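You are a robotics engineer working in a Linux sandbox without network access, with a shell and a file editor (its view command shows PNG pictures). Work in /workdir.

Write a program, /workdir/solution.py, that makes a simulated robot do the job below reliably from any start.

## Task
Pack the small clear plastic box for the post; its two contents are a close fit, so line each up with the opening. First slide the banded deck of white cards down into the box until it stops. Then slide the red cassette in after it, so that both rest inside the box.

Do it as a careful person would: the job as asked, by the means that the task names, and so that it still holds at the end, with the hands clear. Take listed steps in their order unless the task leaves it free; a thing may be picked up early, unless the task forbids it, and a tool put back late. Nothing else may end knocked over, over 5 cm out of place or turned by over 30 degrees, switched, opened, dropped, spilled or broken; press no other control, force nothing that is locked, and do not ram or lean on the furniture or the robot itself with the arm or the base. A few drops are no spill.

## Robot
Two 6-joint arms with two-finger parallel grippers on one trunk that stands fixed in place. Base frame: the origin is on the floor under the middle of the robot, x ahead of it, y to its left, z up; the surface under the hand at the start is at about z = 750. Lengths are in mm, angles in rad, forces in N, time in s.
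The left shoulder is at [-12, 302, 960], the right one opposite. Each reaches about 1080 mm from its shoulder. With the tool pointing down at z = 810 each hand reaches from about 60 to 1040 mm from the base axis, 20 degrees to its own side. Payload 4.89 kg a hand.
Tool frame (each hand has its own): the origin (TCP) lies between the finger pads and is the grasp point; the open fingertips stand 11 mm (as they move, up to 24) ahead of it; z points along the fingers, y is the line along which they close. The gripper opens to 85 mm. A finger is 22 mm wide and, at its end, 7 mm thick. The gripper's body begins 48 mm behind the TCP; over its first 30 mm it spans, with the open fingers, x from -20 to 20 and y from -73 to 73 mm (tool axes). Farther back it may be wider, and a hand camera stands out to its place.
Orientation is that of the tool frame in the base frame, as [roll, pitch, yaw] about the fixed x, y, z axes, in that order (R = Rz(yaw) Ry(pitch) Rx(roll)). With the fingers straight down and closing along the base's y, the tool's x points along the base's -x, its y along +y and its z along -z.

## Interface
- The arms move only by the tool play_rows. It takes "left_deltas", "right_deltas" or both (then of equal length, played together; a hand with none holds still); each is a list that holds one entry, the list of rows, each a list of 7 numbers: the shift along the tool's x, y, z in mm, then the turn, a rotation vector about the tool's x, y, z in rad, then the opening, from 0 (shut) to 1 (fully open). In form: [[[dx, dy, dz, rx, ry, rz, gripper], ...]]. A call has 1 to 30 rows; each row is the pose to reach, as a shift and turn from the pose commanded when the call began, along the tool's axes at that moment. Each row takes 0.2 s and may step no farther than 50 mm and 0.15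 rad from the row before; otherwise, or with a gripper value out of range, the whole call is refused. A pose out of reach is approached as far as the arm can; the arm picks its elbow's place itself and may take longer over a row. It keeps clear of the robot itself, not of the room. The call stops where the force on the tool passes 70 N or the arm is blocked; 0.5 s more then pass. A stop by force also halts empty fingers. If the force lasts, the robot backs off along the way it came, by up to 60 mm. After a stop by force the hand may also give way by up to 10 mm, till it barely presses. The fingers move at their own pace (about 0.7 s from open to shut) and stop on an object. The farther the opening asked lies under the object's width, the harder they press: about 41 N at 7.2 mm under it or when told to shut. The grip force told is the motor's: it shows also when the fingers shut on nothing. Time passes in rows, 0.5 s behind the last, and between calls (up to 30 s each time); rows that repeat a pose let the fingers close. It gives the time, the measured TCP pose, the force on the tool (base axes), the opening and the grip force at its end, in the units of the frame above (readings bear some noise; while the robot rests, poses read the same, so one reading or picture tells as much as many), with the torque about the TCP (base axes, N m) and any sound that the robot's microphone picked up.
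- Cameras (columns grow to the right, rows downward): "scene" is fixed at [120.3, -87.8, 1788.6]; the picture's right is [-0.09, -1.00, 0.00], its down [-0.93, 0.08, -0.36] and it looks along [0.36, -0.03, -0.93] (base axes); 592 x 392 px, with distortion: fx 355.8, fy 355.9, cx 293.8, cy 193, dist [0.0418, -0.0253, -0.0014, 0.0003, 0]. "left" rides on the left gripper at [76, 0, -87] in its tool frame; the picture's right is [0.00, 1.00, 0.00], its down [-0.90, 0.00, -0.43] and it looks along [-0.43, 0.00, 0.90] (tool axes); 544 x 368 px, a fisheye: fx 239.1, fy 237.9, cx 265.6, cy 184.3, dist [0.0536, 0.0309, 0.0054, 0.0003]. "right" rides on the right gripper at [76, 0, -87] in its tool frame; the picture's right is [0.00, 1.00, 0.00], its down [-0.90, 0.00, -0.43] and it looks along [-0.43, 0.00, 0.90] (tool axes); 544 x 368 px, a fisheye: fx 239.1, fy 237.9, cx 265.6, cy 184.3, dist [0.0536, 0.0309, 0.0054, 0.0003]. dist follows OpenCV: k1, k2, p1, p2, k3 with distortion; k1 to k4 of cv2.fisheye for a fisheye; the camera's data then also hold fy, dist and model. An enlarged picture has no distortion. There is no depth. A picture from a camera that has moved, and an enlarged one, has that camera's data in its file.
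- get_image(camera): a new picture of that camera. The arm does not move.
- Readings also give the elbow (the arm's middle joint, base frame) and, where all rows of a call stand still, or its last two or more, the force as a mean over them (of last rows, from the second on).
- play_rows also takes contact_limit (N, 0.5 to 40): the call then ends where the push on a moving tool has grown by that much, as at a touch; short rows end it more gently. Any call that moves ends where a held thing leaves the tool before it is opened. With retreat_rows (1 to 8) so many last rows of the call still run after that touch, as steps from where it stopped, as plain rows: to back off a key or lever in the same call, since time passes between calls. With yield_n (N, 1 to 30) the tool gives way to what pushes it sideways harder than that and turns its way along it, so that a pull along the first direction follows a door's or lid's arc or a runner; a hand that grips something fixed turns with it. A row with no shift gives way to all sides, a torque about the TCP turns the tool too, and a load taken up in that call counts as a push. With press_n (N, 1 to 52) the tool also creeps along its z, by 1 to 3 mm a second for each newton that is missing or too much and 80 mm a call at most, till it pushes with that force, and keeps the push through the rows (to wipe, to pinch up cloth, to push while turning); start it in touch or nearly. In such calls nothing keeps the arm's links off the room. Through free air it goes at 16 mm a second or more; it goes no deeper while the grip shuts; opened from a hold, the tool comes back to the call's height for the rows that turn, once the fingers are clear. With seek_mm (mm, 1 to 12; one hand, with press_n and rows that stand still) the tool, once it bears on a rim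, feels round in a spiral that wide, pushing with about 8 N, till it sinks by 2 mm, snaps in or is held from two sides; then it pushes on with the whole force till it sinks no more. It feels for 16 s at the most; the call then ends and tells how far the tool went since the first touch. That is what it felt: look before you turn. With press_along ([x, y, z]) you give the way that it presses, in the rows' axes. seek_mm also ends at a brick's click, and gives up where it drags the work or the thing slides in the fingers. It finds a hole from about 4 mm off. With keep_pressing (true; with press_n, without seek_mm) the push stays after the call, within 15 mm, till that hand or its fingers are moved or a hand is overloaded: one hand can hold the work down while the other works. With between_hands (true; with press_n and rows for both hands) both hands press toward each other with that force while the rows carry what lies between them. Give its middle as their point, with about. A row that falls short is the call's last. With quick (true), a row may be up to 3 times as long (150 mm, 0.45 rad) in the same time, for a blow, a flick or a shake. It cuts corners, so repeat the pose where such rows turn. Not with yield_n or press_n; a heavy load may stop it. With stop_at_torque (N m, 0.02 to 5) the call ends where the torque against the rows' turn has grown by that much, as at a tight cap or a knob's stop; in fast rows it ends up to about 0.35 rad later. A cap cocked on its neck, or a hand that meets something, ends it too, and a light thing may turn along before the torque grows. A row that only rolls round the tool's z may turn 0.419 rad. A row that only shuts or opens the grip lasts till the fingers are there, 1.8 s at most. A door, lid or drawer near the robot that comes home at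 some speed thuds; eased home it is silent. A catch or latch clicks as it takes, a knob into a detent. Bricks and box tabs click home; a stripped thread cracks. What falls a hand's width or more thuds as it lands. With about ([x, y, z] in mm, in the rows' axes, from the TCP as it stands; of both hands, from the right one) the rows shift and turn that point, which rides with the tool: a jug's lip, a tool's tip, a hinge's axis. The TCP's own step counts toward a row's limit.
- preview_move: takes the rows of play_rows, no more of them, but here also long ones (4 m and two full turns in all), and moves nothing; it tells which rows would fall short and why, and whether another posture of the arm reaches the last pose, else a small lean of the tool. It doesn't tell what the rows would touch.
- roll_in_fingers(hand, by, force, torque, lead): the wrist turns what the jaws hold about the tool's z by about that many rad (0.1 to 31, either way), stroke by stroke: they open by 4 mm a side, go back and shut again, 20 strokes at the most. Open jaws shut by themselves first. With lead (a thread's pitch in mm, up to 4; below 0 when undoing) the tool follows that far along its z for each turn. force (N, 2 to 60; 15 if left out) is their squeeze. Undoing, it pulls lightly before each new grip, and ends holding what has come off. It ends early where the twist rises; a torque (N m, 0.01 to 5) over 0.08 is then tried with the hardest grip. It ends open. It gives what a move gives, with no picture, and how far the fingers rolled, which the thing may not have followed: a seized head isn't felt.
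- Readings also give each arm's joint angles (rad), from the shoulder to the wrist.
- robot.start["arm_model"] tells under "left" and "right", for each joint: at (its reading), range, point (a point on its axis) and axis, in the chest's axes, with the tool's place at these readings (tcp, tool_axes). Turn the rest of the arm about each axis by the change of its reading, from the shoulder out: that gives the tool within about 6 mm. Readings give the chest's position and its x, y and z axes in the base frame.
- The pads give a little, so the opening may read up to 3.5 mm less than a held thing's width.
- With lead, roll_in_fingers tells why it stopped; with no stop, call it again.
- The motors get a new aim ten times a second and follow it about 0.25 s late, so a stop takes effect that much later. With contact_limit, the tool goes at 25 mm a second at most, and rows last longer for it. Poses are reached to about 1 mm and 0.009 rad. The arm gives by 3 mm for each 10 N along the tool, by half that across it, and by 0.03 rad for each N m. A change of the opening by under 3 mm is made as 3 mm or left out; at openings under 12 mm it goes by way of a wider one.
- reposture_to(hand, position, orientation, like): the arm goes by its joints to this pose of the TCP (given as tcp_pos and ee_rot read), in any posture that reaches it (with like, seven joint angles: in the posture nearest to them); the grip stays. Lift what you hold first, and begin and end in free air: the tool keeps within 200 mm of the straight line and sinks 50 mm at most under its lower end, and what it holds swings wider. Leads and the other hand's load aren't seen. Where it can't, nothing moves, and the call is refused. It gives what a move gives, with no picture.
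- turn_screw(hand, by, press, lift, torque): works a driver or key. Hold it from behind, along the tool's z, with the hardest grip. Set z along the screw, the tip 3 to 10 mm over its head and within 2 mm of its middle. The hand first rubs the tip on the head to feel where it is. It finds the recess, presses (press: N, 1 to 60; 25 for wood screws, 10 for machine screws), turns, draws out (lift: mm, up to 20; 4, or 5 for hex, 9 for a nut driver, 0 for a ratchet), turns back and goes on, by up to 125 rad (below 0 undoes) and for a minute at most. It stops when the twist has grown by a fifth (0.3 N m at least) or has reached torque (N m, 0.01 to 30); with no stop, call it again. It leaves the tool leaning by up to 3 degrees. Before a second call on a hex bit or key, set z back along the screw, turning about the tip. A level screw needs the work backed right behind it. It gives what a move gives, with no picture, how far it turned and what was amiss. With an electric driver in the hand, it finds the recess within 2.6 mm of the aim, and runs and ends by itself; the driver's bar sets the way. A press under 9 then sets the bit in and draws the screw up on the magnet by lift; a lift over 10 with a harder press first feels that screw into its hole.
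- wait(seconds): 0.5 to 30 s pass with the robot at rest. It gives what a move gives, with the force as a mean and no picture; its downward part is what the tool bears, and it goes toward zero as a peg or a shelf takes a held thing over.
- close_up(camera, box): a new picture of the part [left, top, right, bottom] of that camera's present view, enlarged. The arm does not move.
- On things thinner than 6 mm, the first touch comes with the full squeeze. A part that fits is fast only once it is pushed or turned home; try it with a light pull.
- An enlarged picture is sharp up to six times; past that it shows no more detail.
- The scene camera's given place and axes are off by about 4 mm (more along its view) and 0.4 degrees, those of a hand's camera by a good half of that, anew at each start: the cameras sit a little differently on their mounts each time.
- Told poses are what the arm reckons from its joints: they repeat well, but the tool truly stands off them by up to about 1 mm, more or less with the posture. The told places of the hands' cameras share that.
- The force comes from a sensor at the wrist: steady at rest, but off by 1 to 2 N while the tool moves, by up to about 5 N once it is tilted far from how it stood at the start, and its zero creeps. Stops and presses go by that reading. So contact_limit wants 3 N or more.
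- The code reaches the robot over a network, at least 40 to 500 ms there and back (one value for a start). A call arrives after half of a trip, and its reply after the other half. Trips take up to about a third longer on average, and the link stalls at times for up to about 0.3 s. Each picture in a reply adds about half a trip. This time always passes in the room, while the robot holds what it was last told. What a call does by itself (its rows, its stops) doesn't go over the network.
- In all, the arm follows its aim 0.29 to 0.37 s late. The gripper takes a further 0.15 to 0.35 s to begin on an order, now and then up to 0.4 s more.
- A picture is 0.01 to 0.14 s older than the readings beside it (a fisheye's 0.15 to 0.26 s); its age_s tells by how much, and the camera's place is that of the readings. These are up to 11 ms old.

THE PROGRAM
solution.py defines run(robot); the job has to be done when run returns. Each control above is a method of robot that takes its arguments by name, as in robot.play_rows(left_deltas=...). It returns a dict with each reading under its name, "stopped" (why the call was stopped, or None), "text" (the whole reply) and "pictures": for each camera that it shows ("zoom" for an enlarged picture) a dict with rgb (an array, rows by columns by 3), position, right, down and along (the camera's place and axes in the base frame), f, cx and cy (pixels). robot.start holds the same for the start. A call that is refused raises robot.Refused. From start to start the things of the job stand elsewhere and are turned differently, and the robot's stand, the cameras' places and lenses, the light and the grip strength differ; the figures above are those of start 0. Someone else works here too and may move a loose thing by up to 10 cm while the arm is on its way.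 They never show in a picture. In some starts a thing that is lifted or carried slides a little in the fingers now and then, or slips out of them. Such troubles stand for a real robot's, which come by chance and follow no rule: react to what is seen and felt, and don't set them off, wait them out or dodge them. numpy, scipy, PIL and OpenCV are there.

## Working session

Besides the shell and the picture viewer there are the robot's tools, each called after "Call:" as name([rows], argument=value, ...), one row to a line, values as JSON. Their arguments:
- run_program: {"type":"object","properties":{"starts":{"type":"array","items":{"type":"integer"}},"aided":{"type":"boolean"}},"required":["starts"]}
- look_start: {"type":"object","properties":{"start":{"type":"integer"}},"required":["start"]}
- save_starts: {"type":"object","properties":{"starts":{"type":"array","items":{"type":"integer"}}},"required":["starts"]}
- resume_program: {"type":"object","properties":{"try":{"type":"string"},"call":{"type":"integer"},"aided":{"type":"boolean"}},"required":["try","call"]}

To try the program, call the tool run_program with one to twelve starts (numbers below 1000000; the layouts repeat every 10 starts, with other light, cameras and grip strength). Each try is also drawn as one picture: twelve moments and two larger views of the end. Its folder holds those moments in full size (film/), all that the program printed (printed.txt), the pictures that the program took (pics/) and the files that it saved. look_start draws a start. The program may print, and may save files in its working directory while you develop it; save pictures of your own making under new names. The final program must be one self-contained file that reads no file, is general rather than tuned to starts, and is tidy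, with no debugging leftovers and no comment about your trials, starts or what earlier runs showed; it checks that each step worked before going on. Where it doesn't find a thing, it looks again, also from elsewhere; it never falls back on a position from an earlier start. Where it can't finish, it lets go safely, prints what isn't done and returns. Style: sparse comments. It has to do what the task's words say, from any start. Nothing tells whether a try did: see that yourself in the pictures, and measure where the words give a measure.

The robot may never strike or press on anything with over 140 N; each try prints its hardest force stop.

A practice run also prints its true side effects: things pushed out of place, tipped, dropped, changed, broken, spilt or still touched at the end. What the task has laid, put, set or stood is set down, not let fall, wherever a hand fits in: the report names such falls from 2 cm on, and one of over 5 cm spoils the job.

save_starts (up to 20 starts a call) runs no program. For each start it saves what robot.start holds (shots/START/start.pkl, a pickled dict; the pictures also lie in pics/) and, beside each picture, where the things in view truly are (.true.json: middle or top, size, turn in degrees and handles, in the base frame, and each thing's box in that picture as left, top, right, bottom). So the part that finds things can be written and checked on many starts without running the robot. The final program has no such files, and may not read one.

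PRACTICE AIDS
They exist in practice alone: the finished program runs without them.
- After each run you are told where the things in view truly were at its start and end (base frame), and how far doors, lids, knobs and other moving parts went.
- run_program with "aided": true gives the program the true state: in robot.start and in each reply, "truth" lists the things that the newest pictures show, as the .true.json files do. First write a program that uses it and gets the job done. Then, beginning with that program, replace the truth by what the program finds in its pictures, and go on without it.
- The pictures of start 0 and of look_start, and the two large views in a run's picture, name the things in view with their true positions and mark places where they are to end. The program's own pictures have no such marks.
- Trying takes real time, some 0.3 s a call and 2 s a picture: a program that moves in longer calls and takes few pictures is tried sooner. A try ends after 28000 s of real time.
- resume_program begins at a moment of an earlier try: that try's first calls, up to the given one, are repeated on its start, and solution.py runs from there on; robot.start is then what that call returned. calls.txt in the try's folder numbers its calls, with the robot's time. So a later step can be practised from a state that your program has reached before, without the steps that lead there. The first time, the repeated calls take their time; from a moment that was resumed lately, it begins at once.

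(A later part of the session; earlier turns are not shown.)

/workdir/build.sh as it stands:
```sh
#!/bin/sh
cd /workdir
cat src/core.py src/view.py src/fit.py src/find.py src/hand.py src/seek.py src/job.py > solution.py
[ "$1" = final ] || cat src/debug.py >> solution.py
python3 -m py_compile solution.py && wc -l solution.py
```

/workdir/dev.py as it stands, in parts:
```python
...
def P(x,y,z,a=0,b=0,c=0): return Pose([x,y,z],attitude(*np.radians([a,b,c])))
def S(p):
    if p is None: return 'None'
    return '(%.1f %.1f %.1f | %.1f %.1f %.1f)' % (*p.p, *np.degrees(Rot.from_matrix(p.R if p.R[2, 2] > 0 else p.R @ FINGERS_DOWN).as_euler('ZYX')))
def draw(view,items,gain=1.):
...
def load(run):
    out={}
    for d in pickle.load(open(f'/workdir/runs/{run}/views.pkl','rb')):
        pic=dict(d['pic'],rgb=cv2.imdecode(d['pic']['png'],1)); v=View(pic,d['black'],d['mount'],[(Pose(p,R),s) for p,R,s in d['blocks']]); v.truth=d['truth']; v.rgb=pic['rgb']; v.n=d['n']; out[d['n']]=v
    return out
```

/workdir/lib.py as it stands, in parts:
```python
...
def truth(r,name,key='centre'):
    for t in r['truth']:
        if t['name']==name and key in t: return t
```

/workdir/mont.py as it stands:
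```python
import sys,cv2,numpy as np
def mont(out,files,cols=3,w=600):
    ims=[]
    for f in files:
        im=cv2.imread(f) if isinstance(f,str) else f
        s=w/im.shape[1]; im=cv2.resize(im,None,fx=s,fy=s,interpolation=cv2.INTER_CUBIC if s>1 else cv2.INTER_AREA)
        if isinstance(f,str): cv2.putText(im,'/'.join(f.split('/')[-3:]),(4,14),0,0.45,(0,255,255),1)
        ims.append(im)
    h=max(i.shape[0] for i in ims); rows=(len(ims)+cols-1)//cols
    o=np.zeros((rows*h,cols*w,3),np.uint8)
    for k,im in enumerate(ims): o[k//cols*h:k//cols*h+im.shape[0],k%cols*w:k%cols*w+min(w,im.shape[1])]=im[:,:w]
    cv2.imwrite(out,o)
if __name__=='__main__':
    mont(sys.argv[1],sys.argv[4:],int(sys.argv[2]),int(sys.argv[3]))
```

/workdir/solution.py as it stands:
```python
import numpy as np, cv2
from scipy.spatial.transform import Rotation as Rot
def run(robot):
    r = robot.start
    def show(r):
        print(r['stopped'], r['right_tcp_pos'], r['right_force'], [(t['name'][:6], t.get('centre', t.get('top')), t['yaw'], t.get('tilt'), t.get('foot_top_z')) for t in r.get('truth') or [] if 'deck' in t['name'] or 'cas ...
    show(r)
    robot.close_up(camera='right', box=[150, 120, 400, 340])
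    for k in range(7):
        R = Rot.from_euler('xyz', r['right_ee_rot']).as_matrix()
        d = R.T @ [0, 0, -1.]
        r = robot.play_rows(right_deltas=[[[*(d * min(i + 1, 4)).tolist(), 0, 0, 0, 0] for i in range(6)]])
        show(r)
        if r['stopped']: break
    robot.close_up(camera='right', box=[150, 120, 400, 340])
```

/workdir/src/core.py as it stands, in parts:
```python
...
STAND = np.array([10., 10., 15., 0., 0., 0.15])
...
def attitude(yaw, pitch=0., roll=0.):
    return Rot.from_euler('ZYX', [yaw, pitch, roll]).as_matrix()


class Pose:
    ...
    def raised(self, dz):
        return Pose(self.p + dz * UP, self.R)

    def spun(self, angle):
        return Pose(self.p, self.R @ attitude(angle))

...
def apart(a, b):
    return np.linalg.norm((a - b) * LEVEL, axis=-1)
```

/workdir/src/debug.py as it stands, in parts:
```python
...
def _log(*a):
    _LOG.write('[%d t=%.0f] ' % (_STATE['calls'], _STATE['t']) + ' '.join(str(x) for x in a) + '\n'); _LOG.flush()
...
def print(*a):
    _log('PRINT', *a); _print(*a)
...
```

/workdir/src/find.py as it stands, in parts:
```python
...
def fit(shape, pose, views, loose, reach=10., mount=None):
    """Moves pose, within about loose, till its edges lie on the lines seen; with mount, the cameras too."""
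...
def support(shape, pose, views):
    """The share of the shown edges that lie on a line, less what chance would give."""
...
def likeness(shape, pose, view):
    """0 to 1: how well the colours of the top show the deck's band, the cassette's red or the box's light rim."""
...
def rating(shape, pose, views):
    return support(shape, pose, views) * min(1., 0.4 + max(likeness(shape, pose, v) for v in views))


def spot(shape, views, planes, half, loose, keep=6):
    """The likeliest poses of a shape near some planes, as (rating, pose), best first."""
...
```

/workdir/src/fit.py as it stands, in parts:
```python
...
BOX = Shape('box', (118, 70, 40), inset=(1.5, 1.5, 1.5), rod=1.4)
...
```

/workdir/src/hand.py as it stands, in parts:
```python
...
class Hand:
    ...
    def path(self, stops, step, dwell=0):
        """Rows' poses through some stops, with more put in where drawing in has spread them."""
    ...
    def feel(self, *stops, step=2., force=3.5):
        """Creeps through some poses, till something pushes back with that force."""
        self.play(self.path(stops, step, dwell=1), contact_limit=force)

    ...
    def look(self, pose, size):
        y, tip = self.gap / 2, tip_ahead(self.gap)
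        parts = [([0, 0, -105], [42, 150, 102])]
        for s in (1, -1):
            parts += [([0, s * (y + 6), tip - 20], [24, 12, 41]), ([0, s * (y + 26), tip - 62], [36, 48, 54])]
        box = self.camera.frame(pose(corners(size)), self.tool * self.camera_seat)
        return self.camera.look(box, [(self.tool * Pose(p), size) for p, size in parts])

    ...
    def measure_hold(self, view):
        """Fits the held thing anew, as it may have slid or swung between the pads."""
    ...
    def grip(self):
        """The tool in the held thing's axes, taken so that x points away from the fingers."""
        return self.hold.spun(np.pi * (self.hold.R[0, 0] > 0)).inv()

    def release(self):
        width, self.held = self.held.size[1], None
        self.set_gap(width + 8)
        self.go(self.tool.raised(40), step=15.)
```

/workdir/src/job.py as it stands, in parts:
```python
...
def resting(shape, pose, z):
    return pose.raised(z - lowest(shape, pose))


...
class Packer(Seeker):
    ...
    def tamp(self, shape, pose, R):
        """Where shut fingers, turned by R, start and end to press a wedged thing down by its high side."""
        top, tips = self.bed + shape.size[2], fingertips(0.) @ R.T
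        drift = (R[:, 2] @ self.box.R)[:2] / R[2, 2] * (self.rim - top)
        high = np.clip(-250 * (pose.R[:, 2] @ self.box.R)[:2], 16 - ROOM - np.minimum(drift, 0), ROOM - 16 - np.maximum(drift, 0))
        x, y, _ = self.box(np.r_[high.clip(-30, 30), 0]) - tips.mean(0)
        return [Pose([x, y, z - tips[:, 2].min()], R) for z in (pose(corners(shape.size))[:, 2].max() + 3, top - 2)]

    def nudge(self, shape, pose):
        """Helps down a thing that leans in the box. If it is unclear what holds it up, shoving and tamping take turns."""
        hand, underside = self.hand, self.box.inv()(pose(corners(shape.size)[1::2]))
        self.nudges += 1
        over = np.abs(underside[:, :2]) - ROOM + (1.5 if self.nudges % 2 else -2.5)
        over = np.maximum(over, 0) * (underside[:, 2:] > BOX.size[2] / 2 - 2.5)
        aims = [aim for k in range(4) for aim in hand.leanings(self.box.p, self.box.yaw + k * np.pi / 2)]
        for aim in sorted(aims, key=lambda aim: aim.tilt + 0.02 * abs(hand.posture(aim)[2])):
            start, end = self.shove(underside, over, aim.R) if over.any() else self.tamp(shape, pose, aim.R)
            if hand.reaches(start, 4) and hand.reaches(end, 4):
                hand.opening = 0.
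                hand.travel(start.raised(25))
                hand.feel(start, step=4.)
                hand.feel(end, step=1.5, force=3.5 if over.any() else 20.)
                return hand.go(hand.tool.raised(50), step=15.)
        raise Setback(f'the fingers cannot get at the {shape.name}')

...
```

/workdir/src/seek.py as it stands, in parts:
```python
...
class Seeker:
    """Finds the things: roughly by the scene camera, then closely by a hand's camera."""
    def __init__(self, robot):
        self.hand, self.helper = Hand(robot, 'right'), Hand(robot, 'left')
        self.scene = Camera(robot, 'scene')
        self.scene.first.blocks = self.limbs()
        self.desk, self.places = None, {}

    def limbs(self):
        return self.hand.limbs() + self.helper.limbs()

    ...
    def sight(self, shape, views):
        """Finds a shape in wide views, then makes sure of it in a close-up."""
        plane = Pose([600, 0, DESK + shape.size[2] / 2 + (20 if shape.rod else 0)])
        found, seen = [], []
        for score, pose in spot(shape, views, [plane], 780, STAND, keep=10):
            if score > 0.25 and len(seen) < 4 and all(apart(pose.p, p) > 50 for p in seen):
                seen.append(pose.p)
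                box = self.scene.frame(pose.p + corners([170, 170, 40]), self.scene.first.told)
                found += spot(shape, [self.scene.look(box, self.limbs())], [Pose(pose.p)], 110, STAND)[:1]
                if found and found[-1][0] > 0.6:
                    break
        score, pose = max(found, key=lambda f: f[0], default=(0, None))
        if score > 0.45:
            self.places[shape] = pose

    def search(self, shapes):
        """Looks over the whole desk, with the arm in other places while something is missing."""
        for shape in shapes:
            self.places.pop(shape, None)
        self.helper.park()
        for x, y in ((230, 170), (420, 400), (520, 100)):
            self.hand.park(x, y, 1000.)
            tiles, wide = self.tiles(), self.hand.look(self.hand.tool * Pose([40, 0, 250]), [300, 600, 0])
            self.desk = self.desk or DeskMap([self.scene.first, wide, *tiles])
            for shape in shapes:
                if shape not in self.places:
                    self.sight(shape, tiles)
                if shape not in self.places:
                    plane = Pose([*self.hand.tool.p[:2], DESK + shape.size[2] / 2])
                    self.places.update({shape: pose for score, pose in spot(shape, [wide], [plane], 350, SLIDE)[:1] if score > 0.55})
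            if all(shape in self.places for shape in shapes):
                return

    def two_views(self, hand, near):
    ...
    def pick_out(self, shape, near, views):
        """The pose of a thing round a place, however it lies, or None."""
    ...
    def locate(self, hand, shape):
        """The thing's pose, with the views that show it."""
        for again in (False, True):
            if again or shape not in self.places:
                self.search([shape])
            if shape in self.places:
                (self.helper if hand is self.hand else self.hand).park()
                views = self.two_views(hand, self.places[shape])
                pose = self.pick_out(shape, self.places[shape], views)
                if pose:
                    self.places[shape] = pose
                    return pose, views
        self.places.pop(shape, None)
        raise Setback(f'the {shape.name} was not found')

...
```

```bash
cd /workdir && python3 - <<'E'
def sub(f,a,b,n=1):
    s=open(f).read(); assert s.count(a)>=1,(f,a); open(f,'w').write(s.replace(a,b,n))
sub('src/job.py',"[:, 2].max() + 3, top - 2)]","[:, 2].max() + 3, top - 22)]")
sub('src/job.py',"force=3.5 if over.any() else 20.)","force=3.5 if over.any() else 26.)")
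E
./build.sh; grep -v "spot" runs/015_start95/log.txt | cut -c1-200 | tail -32; python3 - <<'E'
from dev import *
V=load('015_start95')
vs=[V[12],V[14]]
T=P(1062,-358,801.8,70)
for start in (T,P(1066,-364.5,789,70)):
    p=fit(BOX,start,vs,STAND,4.); print(S(p),support(BOX,p,vs),[round(likeness(BOX,p,v),2) for v in vs],[round(support(BOX,p,[v]),2) for v in vs])
ims=[draw(v,[(BOX,T)]) for v in vs]+[draw(v,[]) for v in vs]
cv2.imwrite('/tmp/a.png',np.vstack([np.hstack([cv2.resize(i,(900,610)) for i in ims[:2]]),np.hstack([cv2.resize(i,(900,610)) for i in ims[2:]])]))
for start in (T,P(1066,-364.5,789,70)):
    m=np.zeros(6); p=fit(BOX,start,vs,STAND,10.,m); print('mount',S(p),support(BOX,p,vs),m)
E
```

```text
1082 solution.py
[49 t=132] PRINT the box was not found
[58 t=142] fence (np.float64(587.0), np.float64(564.0))
[73 t=198] PRINT the box was not found
[82 t=209] fence (np.float64(587.0), np.float64(564.0))
[97 t=266] locate right box (1057.0 -358.5 803.1 | 69.9 0.0 0.0) sup 0.46 TRUE [1062.0, -358.0, 784.0] -110.0 
[109 t=290] survey (1063.0 -357.5 803.3 | 70.1 0.0 0.0) TRUE [1062.0, -358.0, 784.0] -110.0  mount [1.91 3.24 4.28] [-0.05  0.23 -0.14]
[109 t=290] fence (np.float64(609.797802602744), np.float64(586.7784123186665))
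[113 t=301] locate right deck (783.7 128.9 757.2 | 2.0 0.0 0.0) sup 0.85 TRUE [783.0, 128.0, 755.0] 2.0 0
[117 t=310] feel None (744.1 127.4 773.8 | 1.9 0.2 0.0) goal (744.5 127.5 774.3 | 2.0 0.0 0.0) [-0.2, 0.6, -0.3] wrist [ 725.  -39. 1016.]
[120 t=314] hold #120 sup 0.83 grip (-40.6 -0.4 17.6 | 0.2 0.3 0.0) item (784.7 128.9 766.8 | 1.8 -0.1 0.0) low 761.2 TRUE [783.0, 128.0, 766.0] 2.0 0
[120 t=314] via [785. 129. 767.] [ 780. -180.  750.] [1055. -378.  888.]
[123 t=323] hold #123 sup 0.78 grip (-38.7 -0.7 17.7 | 0.2 0.2 0.0) item (1056.7 -376.5 888.2 | -109.9 8.1 27.1) low 863.2 TRUE [1056.0, -377.0, 887.0] -110.0 28
[123 t=323] track #123 (1062.4 -357.4 803.4 | 70.0 0.0 0.0) sup 0.57 TRUE [1062.0, -358.0, 784.0] -110.0 
[125 t=332] feel None (1061.3 -332.9 861.2 | -109.8 30.9 29.9) goal (1060.5 -333.3 860.5 | -109.7 31.1 30.2) [2.2, 1.0, 2.5] wrist [ 816. -516.  980.]
[126 t=332] hold #126 sup 0.70 grip (-38.1 -0.3 17.7 | 0.0 0.1 -0.1) item (1061.4 -359.5 828.6 | -109.9 30.8 29.9) low 786.5 TRUE [1061.0, -360.0, 827.0] -110.0 42
[132 t=343] locate right deck (1063.5 -356.6 791.9 | -109.9 0.0 0.0) sup 0.67 TRUE [1062.0, -357.0, 791.0] -110.0 0
[132 t=343] track #130,132 (1063.4 -357.6 803.3 | 69.7 0.0 0.0) sup 0.61 TRUE [1062.0, -358.0, 784.0] -110.0 
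[132 t=343] inside True (1.0 0.3 -11.3 | -179.6 0.0 0.0) dz 0.2
[136 t=352] locate right cassette (620.2 -389.6 755.6 | -65.8 0.0 0.0) sup 0.79 TRUE [619.0, -390.0, 755.0] -66.0 0
[141 t=368] feel None (636.0 -424.2 771.2 | 114.3 0.2 -0.1) goal (635.6 -423.8 770.7 | 114.3 0.0 0.0) [-0.1, 0.4, -0.1] wrist [ 506. -530. 1013.]
[144 t=371] hold #144 sup 0.69 grip (-41.4 1.3 15.7 | -0.5 -0.2 -0.5) item (619.4 -386.2 764.6 | -65.3 -0.3 -0.4) low 759.4 TRUE [619.0, -389.0, 764.0] -65.0 0
[144 t=371] via [ 619. -386.  765.] [ 880. -240.  750.] [1056. -378.  888.]
[147 t=382] hold #147 sup 0.71 grip (-38.9 -0.3 16.1 | -0.6 0.1 -1.0) item (1057.0 -377.8 889.9 | 69.5 -7.6 -26.4) low 865.0 TRUE [1057.0, -377.0, 889.0] 69.0 27
[147 t=382] track #147 (1062.5 -359.6 803.3 | 69.9 0.0 0.0) sup 0.59 TRUE [1062.0, -358.0, 784.0] -110.0 
[149 t=391] feel None (1065.6 -329.1 857.1 | -110.5 21.4 19.8) goal (1066.5 -329.4 856.8 | -110.6 21.3 19.8) [1.9, 0.5, 0.0] wrist [ 856. -502. 1026.]
[150 t=391] hold #150 sup 0.68 grip (-38.2 -0.5 15.8 | -0.6 -0.2 -1.0) item (1061.1 -359.7 829.6 | 70.1 -21.3 -21.1) low 796.7 TRUE [1060.0, -360.0, 829.0] 70.0 29
[156 t=401] locate right cassette (1063.7 -355.7 802.2 | 68.8 0.0 0.0) sup 0.66 TRUE [1062.0, -356.0, 801.0] 69.0 0
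[156 t=401] track #154,156 (1062.0 -357.8 803.1 | 68.8 0.0 0.0) sup 0.58 TRUE [1061.0, -359.0, 784.0] -111.0 
[156 t=401] inside True (2.5 -0.8 -0.9 | -0.0 0.0 0.0) dz 0.3
[157 t=409] PRINT the deck is in the box
[157 t=409] PRINT the cassette is in the box
[157 t=409] END real 463 cpu 128
(1057.1 -358.4 802.5 | 69.9 0.0 0.0) 0.4486764882747675 [np.float64(1.0), np.float64(1.0)] [np.float64(0.7), np.float64(0.19)]
(1066.0 -364.5 788.9 | 70.1 0.0 0.0) 0.4296522625687628 [np.float64(0.0), np.float64(1.0)] [np.float64(0.5), np.float64(0.36)]
mount (1062.5 -357.1 803.5 | 69.9 0.0 0.0) 0.6910180682904151 [ 2.33  3.12  3.87 -0.    0.    0.  ]
mount (1064.4 -360.6 796.2 | 69.4 0.0 0.0) 0.40427856083483105 [-0.82  0.08  0.7  -0.01 -0.    0.  ]
```

View /tmp/a.png

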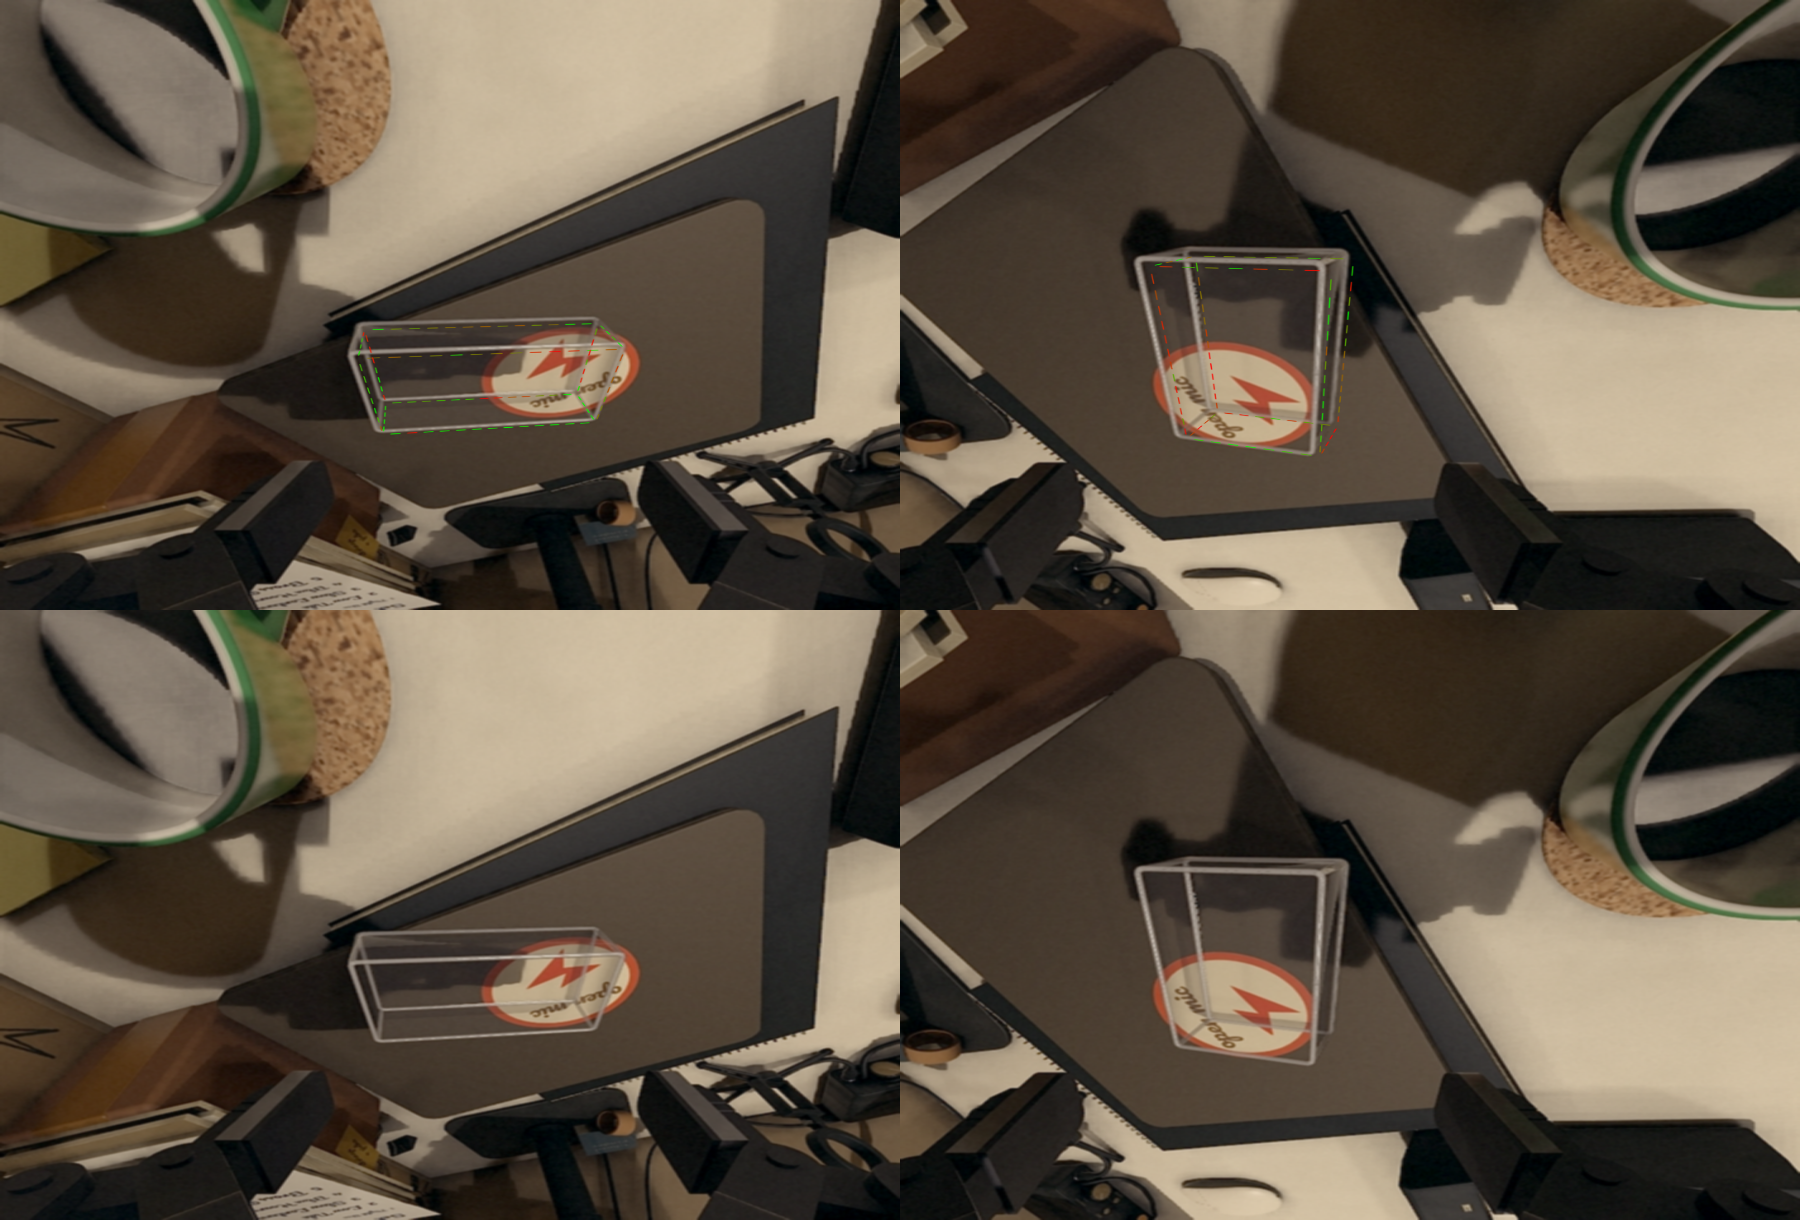

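```bash
cd /workdir && nproc && cat > t7.py <<'E'
from dev import *
import re,os
from multiprocessing import Pool
def one(run):
    try: V=load(run)
    except Exception as e: return ''
    log=open(f'runs/{run}/log.txt').read()
    m=re.search(r'spot box #(\d+),(\d+) 1 150',log)
    if not m: return ''
    near=re.findall(r'spot box #\d+ 1 110 [\d.]+\(([-\d. ]+)\|([-\d. ]+)\)',log[:m.start()])[-1]
    near=P(*map(float,near[0].split()),*map(float,near[1].split()))
    vs=[V[int(m.group(1))],V[int(m.group(2))]]
    t=vs[0].truth['box']['top']; T=np.array([t[0],t[1],801.8])
    out=run+' '
    sk=Seeker.__new__(Seeker)
    for g in ([vs[0]],[vs[1]]):
        t0=time.time(); p=sk.pick_out(BOX,near,g)
        out+=' | None' if p is None else ' | %s r%.2f %.0fs'%((p.p-T).round(1),rating(BOX,p,g),time.time()-t0)
    return out
runs=sorted(os.path.basename(os.path.dirname(f)) for f in glob.glob('runs/*/views.pkl') if f[5:8]>='010')
with Pool(4) as p: print('\n'.join(x for x in p.map(one,runs) if x))
E
OMP_NUM_THREADS=1 python3 t7.py
```

```text
2
011_start42  | [ 2.4 -3.2 -0.6] r0.65 1s | [ 3.7  3.  -1.1] r0.55 5s
011_start44  | [ 3.3 -1.1 -4.2] r0.68 1s | [ 0.1  3.7 -4.4] r0.63 1s
011_start45  | [-1.6  0.9 -1.4] r0.68 1s | [ 0.2 -3.1 -0.4] r0.66 1s
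011_start50  | [0.4 2.  0.4] r0.64 1s | [-1.9  0.5  0.8] r0.61 1s
012_start54  | [ 0.5 -1.9 -2. ] r0.68 1s | [ 0.8  1.2 -2.6] r0.60 1s
012_start55  | [-1.  -2.4 -1.2] r0.65 1s | [ 1.3 -2.4  0.1] r0.64 1s
013_start61  | [-2.7  2.9  5.1] r0.63 1s | [-2.9 -1.4  4.6] r0.60 5s
013_start63  | [ 1.6 -1.5  2.8] r0.71 1s | [ 1.5 -0.4  3.2] r0.67 1s
013_start65  | [-1.9  0.4  3.1] r0.68 1s | [-2.3 -1.6  3.9] r0.64 1s
013_start66  | [-1.1 -0.   0.8] r0.70 1s | [-0.1 -0.1  0. ] r0.64 1s
013_start67  | [ 1.8 -0.7 -1.1] r0.65 1s | [ 1.7  0.8 -1.1] r0.68 1s
013_start68  | [-3.1 -1.2 -1.2] r0.69 1s | [ 1.4 -3.9 -0.8] r0.66 1s
013_start69  | [ 2.1 -1.9 -0.8] r0.65 1s | [ 0.9  3.3 -0.7] r0.58 3s
013_start75  | None | None
015_start65  | [-1.9  0.5  3.6] r0.69 1s | [-2.3 -1.5  4.1] r0.63 1s
015_start75  | None | None
015_start85  | [-0.9  0.1 -2. ] r0.64 1s | [-0.9 -3.1 -1.3] r0.64 0s
015_start95  | [-5.3 -0.5  1. ] r0.71 1s | [ 0.7 -5.   4.2] r0.68 0s
```

```bash
cd /workdir && head -14 runs/015_start75/log.txt | cut -c1-200; grep -h "spot box #[0-9]* 1 110" runs/01[0-5]*/log.txt | cut -c1-110 | awk '{print $8}' | cut -c1-4 | sort | uniq -c | tr '\n' ' '
```

```text
[7 t=7]   spot box #3,4,5,6 1 780 0.52(1076.7 -364.6 783.6 | 69.8 0.0 0.0) 0.52(994.1 -69.0 806.7 | 1.1 0.0 0.0)
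[8 t=7]   spot box #8 1 110 0.60(1075.6 -353.8 817.1 | 70.1 0.0 0.0) 0.54(1075.8 -356.4 808.9 | 70.3 0.0 0.0)
[9 t=7]   spot box #9 1 110 0.20(997.4 -42.8 855.9 | 1.4 0.0 0.0) 0.19(996.7 -108.8 811.6 | 1.4 0.0 0.0)
[10 t=7]   spot box #10 1 110 0.47(1141.7 231.6 792.1 | 95.4 0.0 0.0) 0.20(1105.0 266.8 784.1 | 1.4 0.0 0.0)
[11 t=7]   spot box #11 1 110 0.40(1146.3 185.2 788.3 | 95.4 0.0 0.0) 0.13(1107.4 161.9 776.5 | 1.4 0.0 0.0)
[11 t=7]   spot deck #3,4,5,6 1 780 0.78(793.9 131.5 752.6 | 2.2 0.0 0.0) 0.39(876.0 -648.4 750.7 | -91.0 0.0 0.0)
[12 t=7]   spot deck #12 1 110 0.89(795.7 130.3 758.6 | 2.1 0.0 0.0) 0.89(795.7 130.3 758.5 | 2.1 0.0 0.0)
[12 t=7]   spot cassette #3,4,5,6 1 780 0.74(628.9 -391.9 748.3 | -65.9 0.0 0.0) 0.74(628.9 -391.9 748.1 | -65.9 0.0 0.0)
[13 t=7]   spot cassette #13 1 110 0.76(630.1 -390.5 752.3 | -65.9 0.0 0.0) 0.76(630.3 -390.4 752.7 | -65.9 0.0 0.0)
[13 t=7] fence (np.float64(599.0), np.float64(572.0))
[17 t=39]   spot box #15,17 1 150 0.62(1063.0 -357.2 801.9 | 70.1 0.0 0.0) 0.30(1031.9 -371.7 802.4 | 160.4 0.0 0.0)
[17 t=39] locate right box (1063.0 -357.2 802.0 | 70.1 0.0 0.0) sup 0.62 TRUE [1062.0, -358.0, 784.0] -110.0 
[29 t=61] survey (1063.2 -356.7 802.3 | 70.1 0.0 0.0) TRUE [1062.0, -358.0, 784.0] -110.0  mount [0.73 0.1  1.16] [ 0.03 -0.08 -0.11]
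[29 t=61] fence (np.float64(606.6115075951839), np.float64(594.9264498126507))
      3 0.20       1 0.34       1 0.40       1 0.41       1 0.45       2 0.47       2 0.60       2 0.61       1 0.65       3 0.66       4 0.67       1 0.68       9 0.69       1 0.72       2 0.73 
```

```bash
cd /workdir && python3 - <<'E'
def sub(f,a,b,n=1):
    s=open(f).read(); assert s.count(a)>=1,(f,a); open(f,'w').write(s.replace(a,b,n))
sub('src/seek.py','''        self.desk, self.places = None, {}
''','''        self.desk, self.places, self.refuted = None, {}, []
''')
sub('src/seek.py','''                found += spot(shape, [self.scene.look(box, self.limbs())], [Pose(pose.p)], 110, STAND)[:1]
                if found and found[-1][0] > 0.6:
                    break
        score, pose = max(found, key=lambda f: f[0], default=(0, None))
        if score > 0.45:
            self.places[shape] = pose
''','''                for score, pose in spot(shape, [self.scene.look(box, self.limbs())], [Pose(pose.p)], 110, STAND)[:1]:
                    if score > 0.45:
                        found.append((score - 0.2 * sum(s is shape and apart(p, pose.p) < 40 for s, p in self.refuted), pose))
                if found and found[-1][0] > 0.6:
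                    break
        if found:
            self.places[shape] = max(found, key=lambda f: f[0])[1]
''')
sub('src/seek.py','''        for x, y in ((230, 170), (420, 400), (520, 100)):
''','''        for x, y in np.roll([(230, 170), (420, 400), (520, 100)], -len(self.refuted), 0):
''')
sub('src/seek.py','''                views = self.two_views(hand, self.places[shape])
                pose = self.pick_out(shape, self.places[shape], views)
                if pose:
                    self.places[shape] = pose
                    return pose, views
''','''                near = self.places[shape]
                views = self.two_views(hand, near)
                for group in [views] if hand.camera.trimmed else zip(views):
                    pose = self.pick_out(shape, near, group)
                    if pose:
                        self.places[shape] = pose
                        return pose, views
                self.refuted.append((shape, near.p))
''')
E
cat > src/hack.py <<'E'


_start = int(round(1000 * (abs(0))))
_entry, _slide = Packer.entry, Packer.slide_in
_DONE = set()
def _spoil(self, shape):
    """Test only: lets go of the thing in a bad place, once each."""
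    if shape in _DONE:
        return _slide(self, shape)
    _DONE.add(shape)
    hand = self.hand
    view = hand.look(self.box.raised(25), BOX.size + [40, 30, 50]); hand.measure_hold(view)
    mode = _MODES[shape.name][int(abs(self.robot_seed)) % len(_MODES[shape.name])]
    _log('SPOIL', shape.name, mode)
    dx, dy, yaw, pitch, roll, dz = mode
    heading = (hand.tool * hand.grip.inv()).R[:, 0]
    end = 0 if self.box.R[:, 0] @ heading > 0 else np.pi
    pose = resting(shape, self.box.spun(end) * Pose([dx, dy, 0], attitude(*np.radians([yaw, pitch, roll]))), self.rim + dz)
    hand.go(pose.raised(15) * hand.grip); hand.feel(pose * hand.grip)
    self.places[shape] = pose
    hand.release()
_MODES = {'deck': [(-16, 0, 0, 12, 0, -8), (0, 9, 0, 6, 0, 3), (0, 0, 30, 4, 0, 3), (20, -4, 5, 10, 0, 30)],
          'cassette': [(0, -5, 0, 6, 0, 3), (-14, 0, 0, 12, 0, -6), (15, 3, -3, 10, 0, 30), (3, 2, 6, 4, 0, 3)]}
Packer.slide_in = _spoil
_init = Packer.__init__
def _i(self, robot):
    _init(self, robot)
    t = [t for t in robot.start['truth'] if 'deck' in t['name']]
    self.robot_seed = _SEEDS.get(tuple(t[0]['centre'][:2]) if t else None, 0)
Packer.__init__ = _i
E
python3 - <<'E'
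import json,glob
for s in range(10):
    fs=glob.glob(f'/workdir/shots/{s}/pics/*scene.true.json')
    if not fs: print(s,None); continue
    d=json.load(open(fs[0])); d=d if isinstance(d,list) else d.get('things',d)
    print(s,[(t['name'][:6],t.get('centre',t.get('top')),t['yaw']) for t in d if any(k in t['name'] for k in ('deck','cassette','clear'))])
E
```

```text
0 [('banded', [343.0, 55.0, 755.0], -24.0), ('clear ', [762.0, -358.0, 784.0], -110.0), ('casset', [430.0, -417.0, 755.0], 29.0)]
1 [('banded', [401.0, -9.0, 755.0], 87.0), ('clear ', [812.0, -358.0, 784.0], -110.0), ('casset', [421.0, -342.0, 755.0], -15.0)]
2 [('banded', [434.0, 69.0, 755.0], -168.0), ('clear ', [812.0, -408.0, 784.0], -110.0), ('casset', [338.0, -109.0, 755.0], 108.0)]
3 [('banded', [340.0, -46.0, 755.0], 58.0), ('clear ', [762.0, -358.0, 784.0], -110.0), ('casset', [489.0, -179.0, 755.0], -112.0)]
4 [('banded', [467.0, -94.0, 755.0], 167.0), ('clear ', [762.0, -358.0, 784.0], -110.0), ('casset', [344.0, -490.0, 755.0], -93.0)]
5 [('banded', [783.0, 128.0, 755.0], 2.0), ('clear ', [1062.0, -358.0, 784.0], -110.0), ('casset', [619.0, -390.0, 755.0], -66.0)]
6 [('banded', [368.0, -13.0, 755.0], 122.0), ('clear ', [762.0, -358.0, 784.0], -110.0), ('casset', [349.0, -461.0, 755.0], 22.0)]
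7 [('banded', [481.0, 75.0, 755.0], -107.0), ('clear ', [812.0, -358.0, 784.0], -110.0), ('casset', [437.0, -345.0, 755.0], -175.0)]
8 [('banded', [379.0, 109.0, 755.0], -113.0), ('clear ', [762.0, -358.0, 784.0], -110.0), ('casset', [305.0, -88.0, 755.0], 21.0)]
9 [('banded', [461.0, -57.0, 755.0], 66.0), ('clear ', [762.0, -358.0, 784.0], -110.0), ('casset', [295.0, -296.0, 755.0], -2.0)]
```

```bash
cd /workdir && python3 - <<'E'
s=open('src/hack.py').read()
s=s.replace("_start = int(round(1000 * (abs(0))))\n","").replace("_SEEDS.get(tuple(t[0]['centre'][:2]) if t else None, 0)","{343: 0, 401: 1, 340: 2, 481: 3}.get(int(t[0]['centre'][0]) if t else None, 0)")
open('src/hack.py','w').write(s)
E
./build.sh; cat src/hack.py >> solution.py; python3 -m py_compile solution.py
```

```text
1086 solution.py
```

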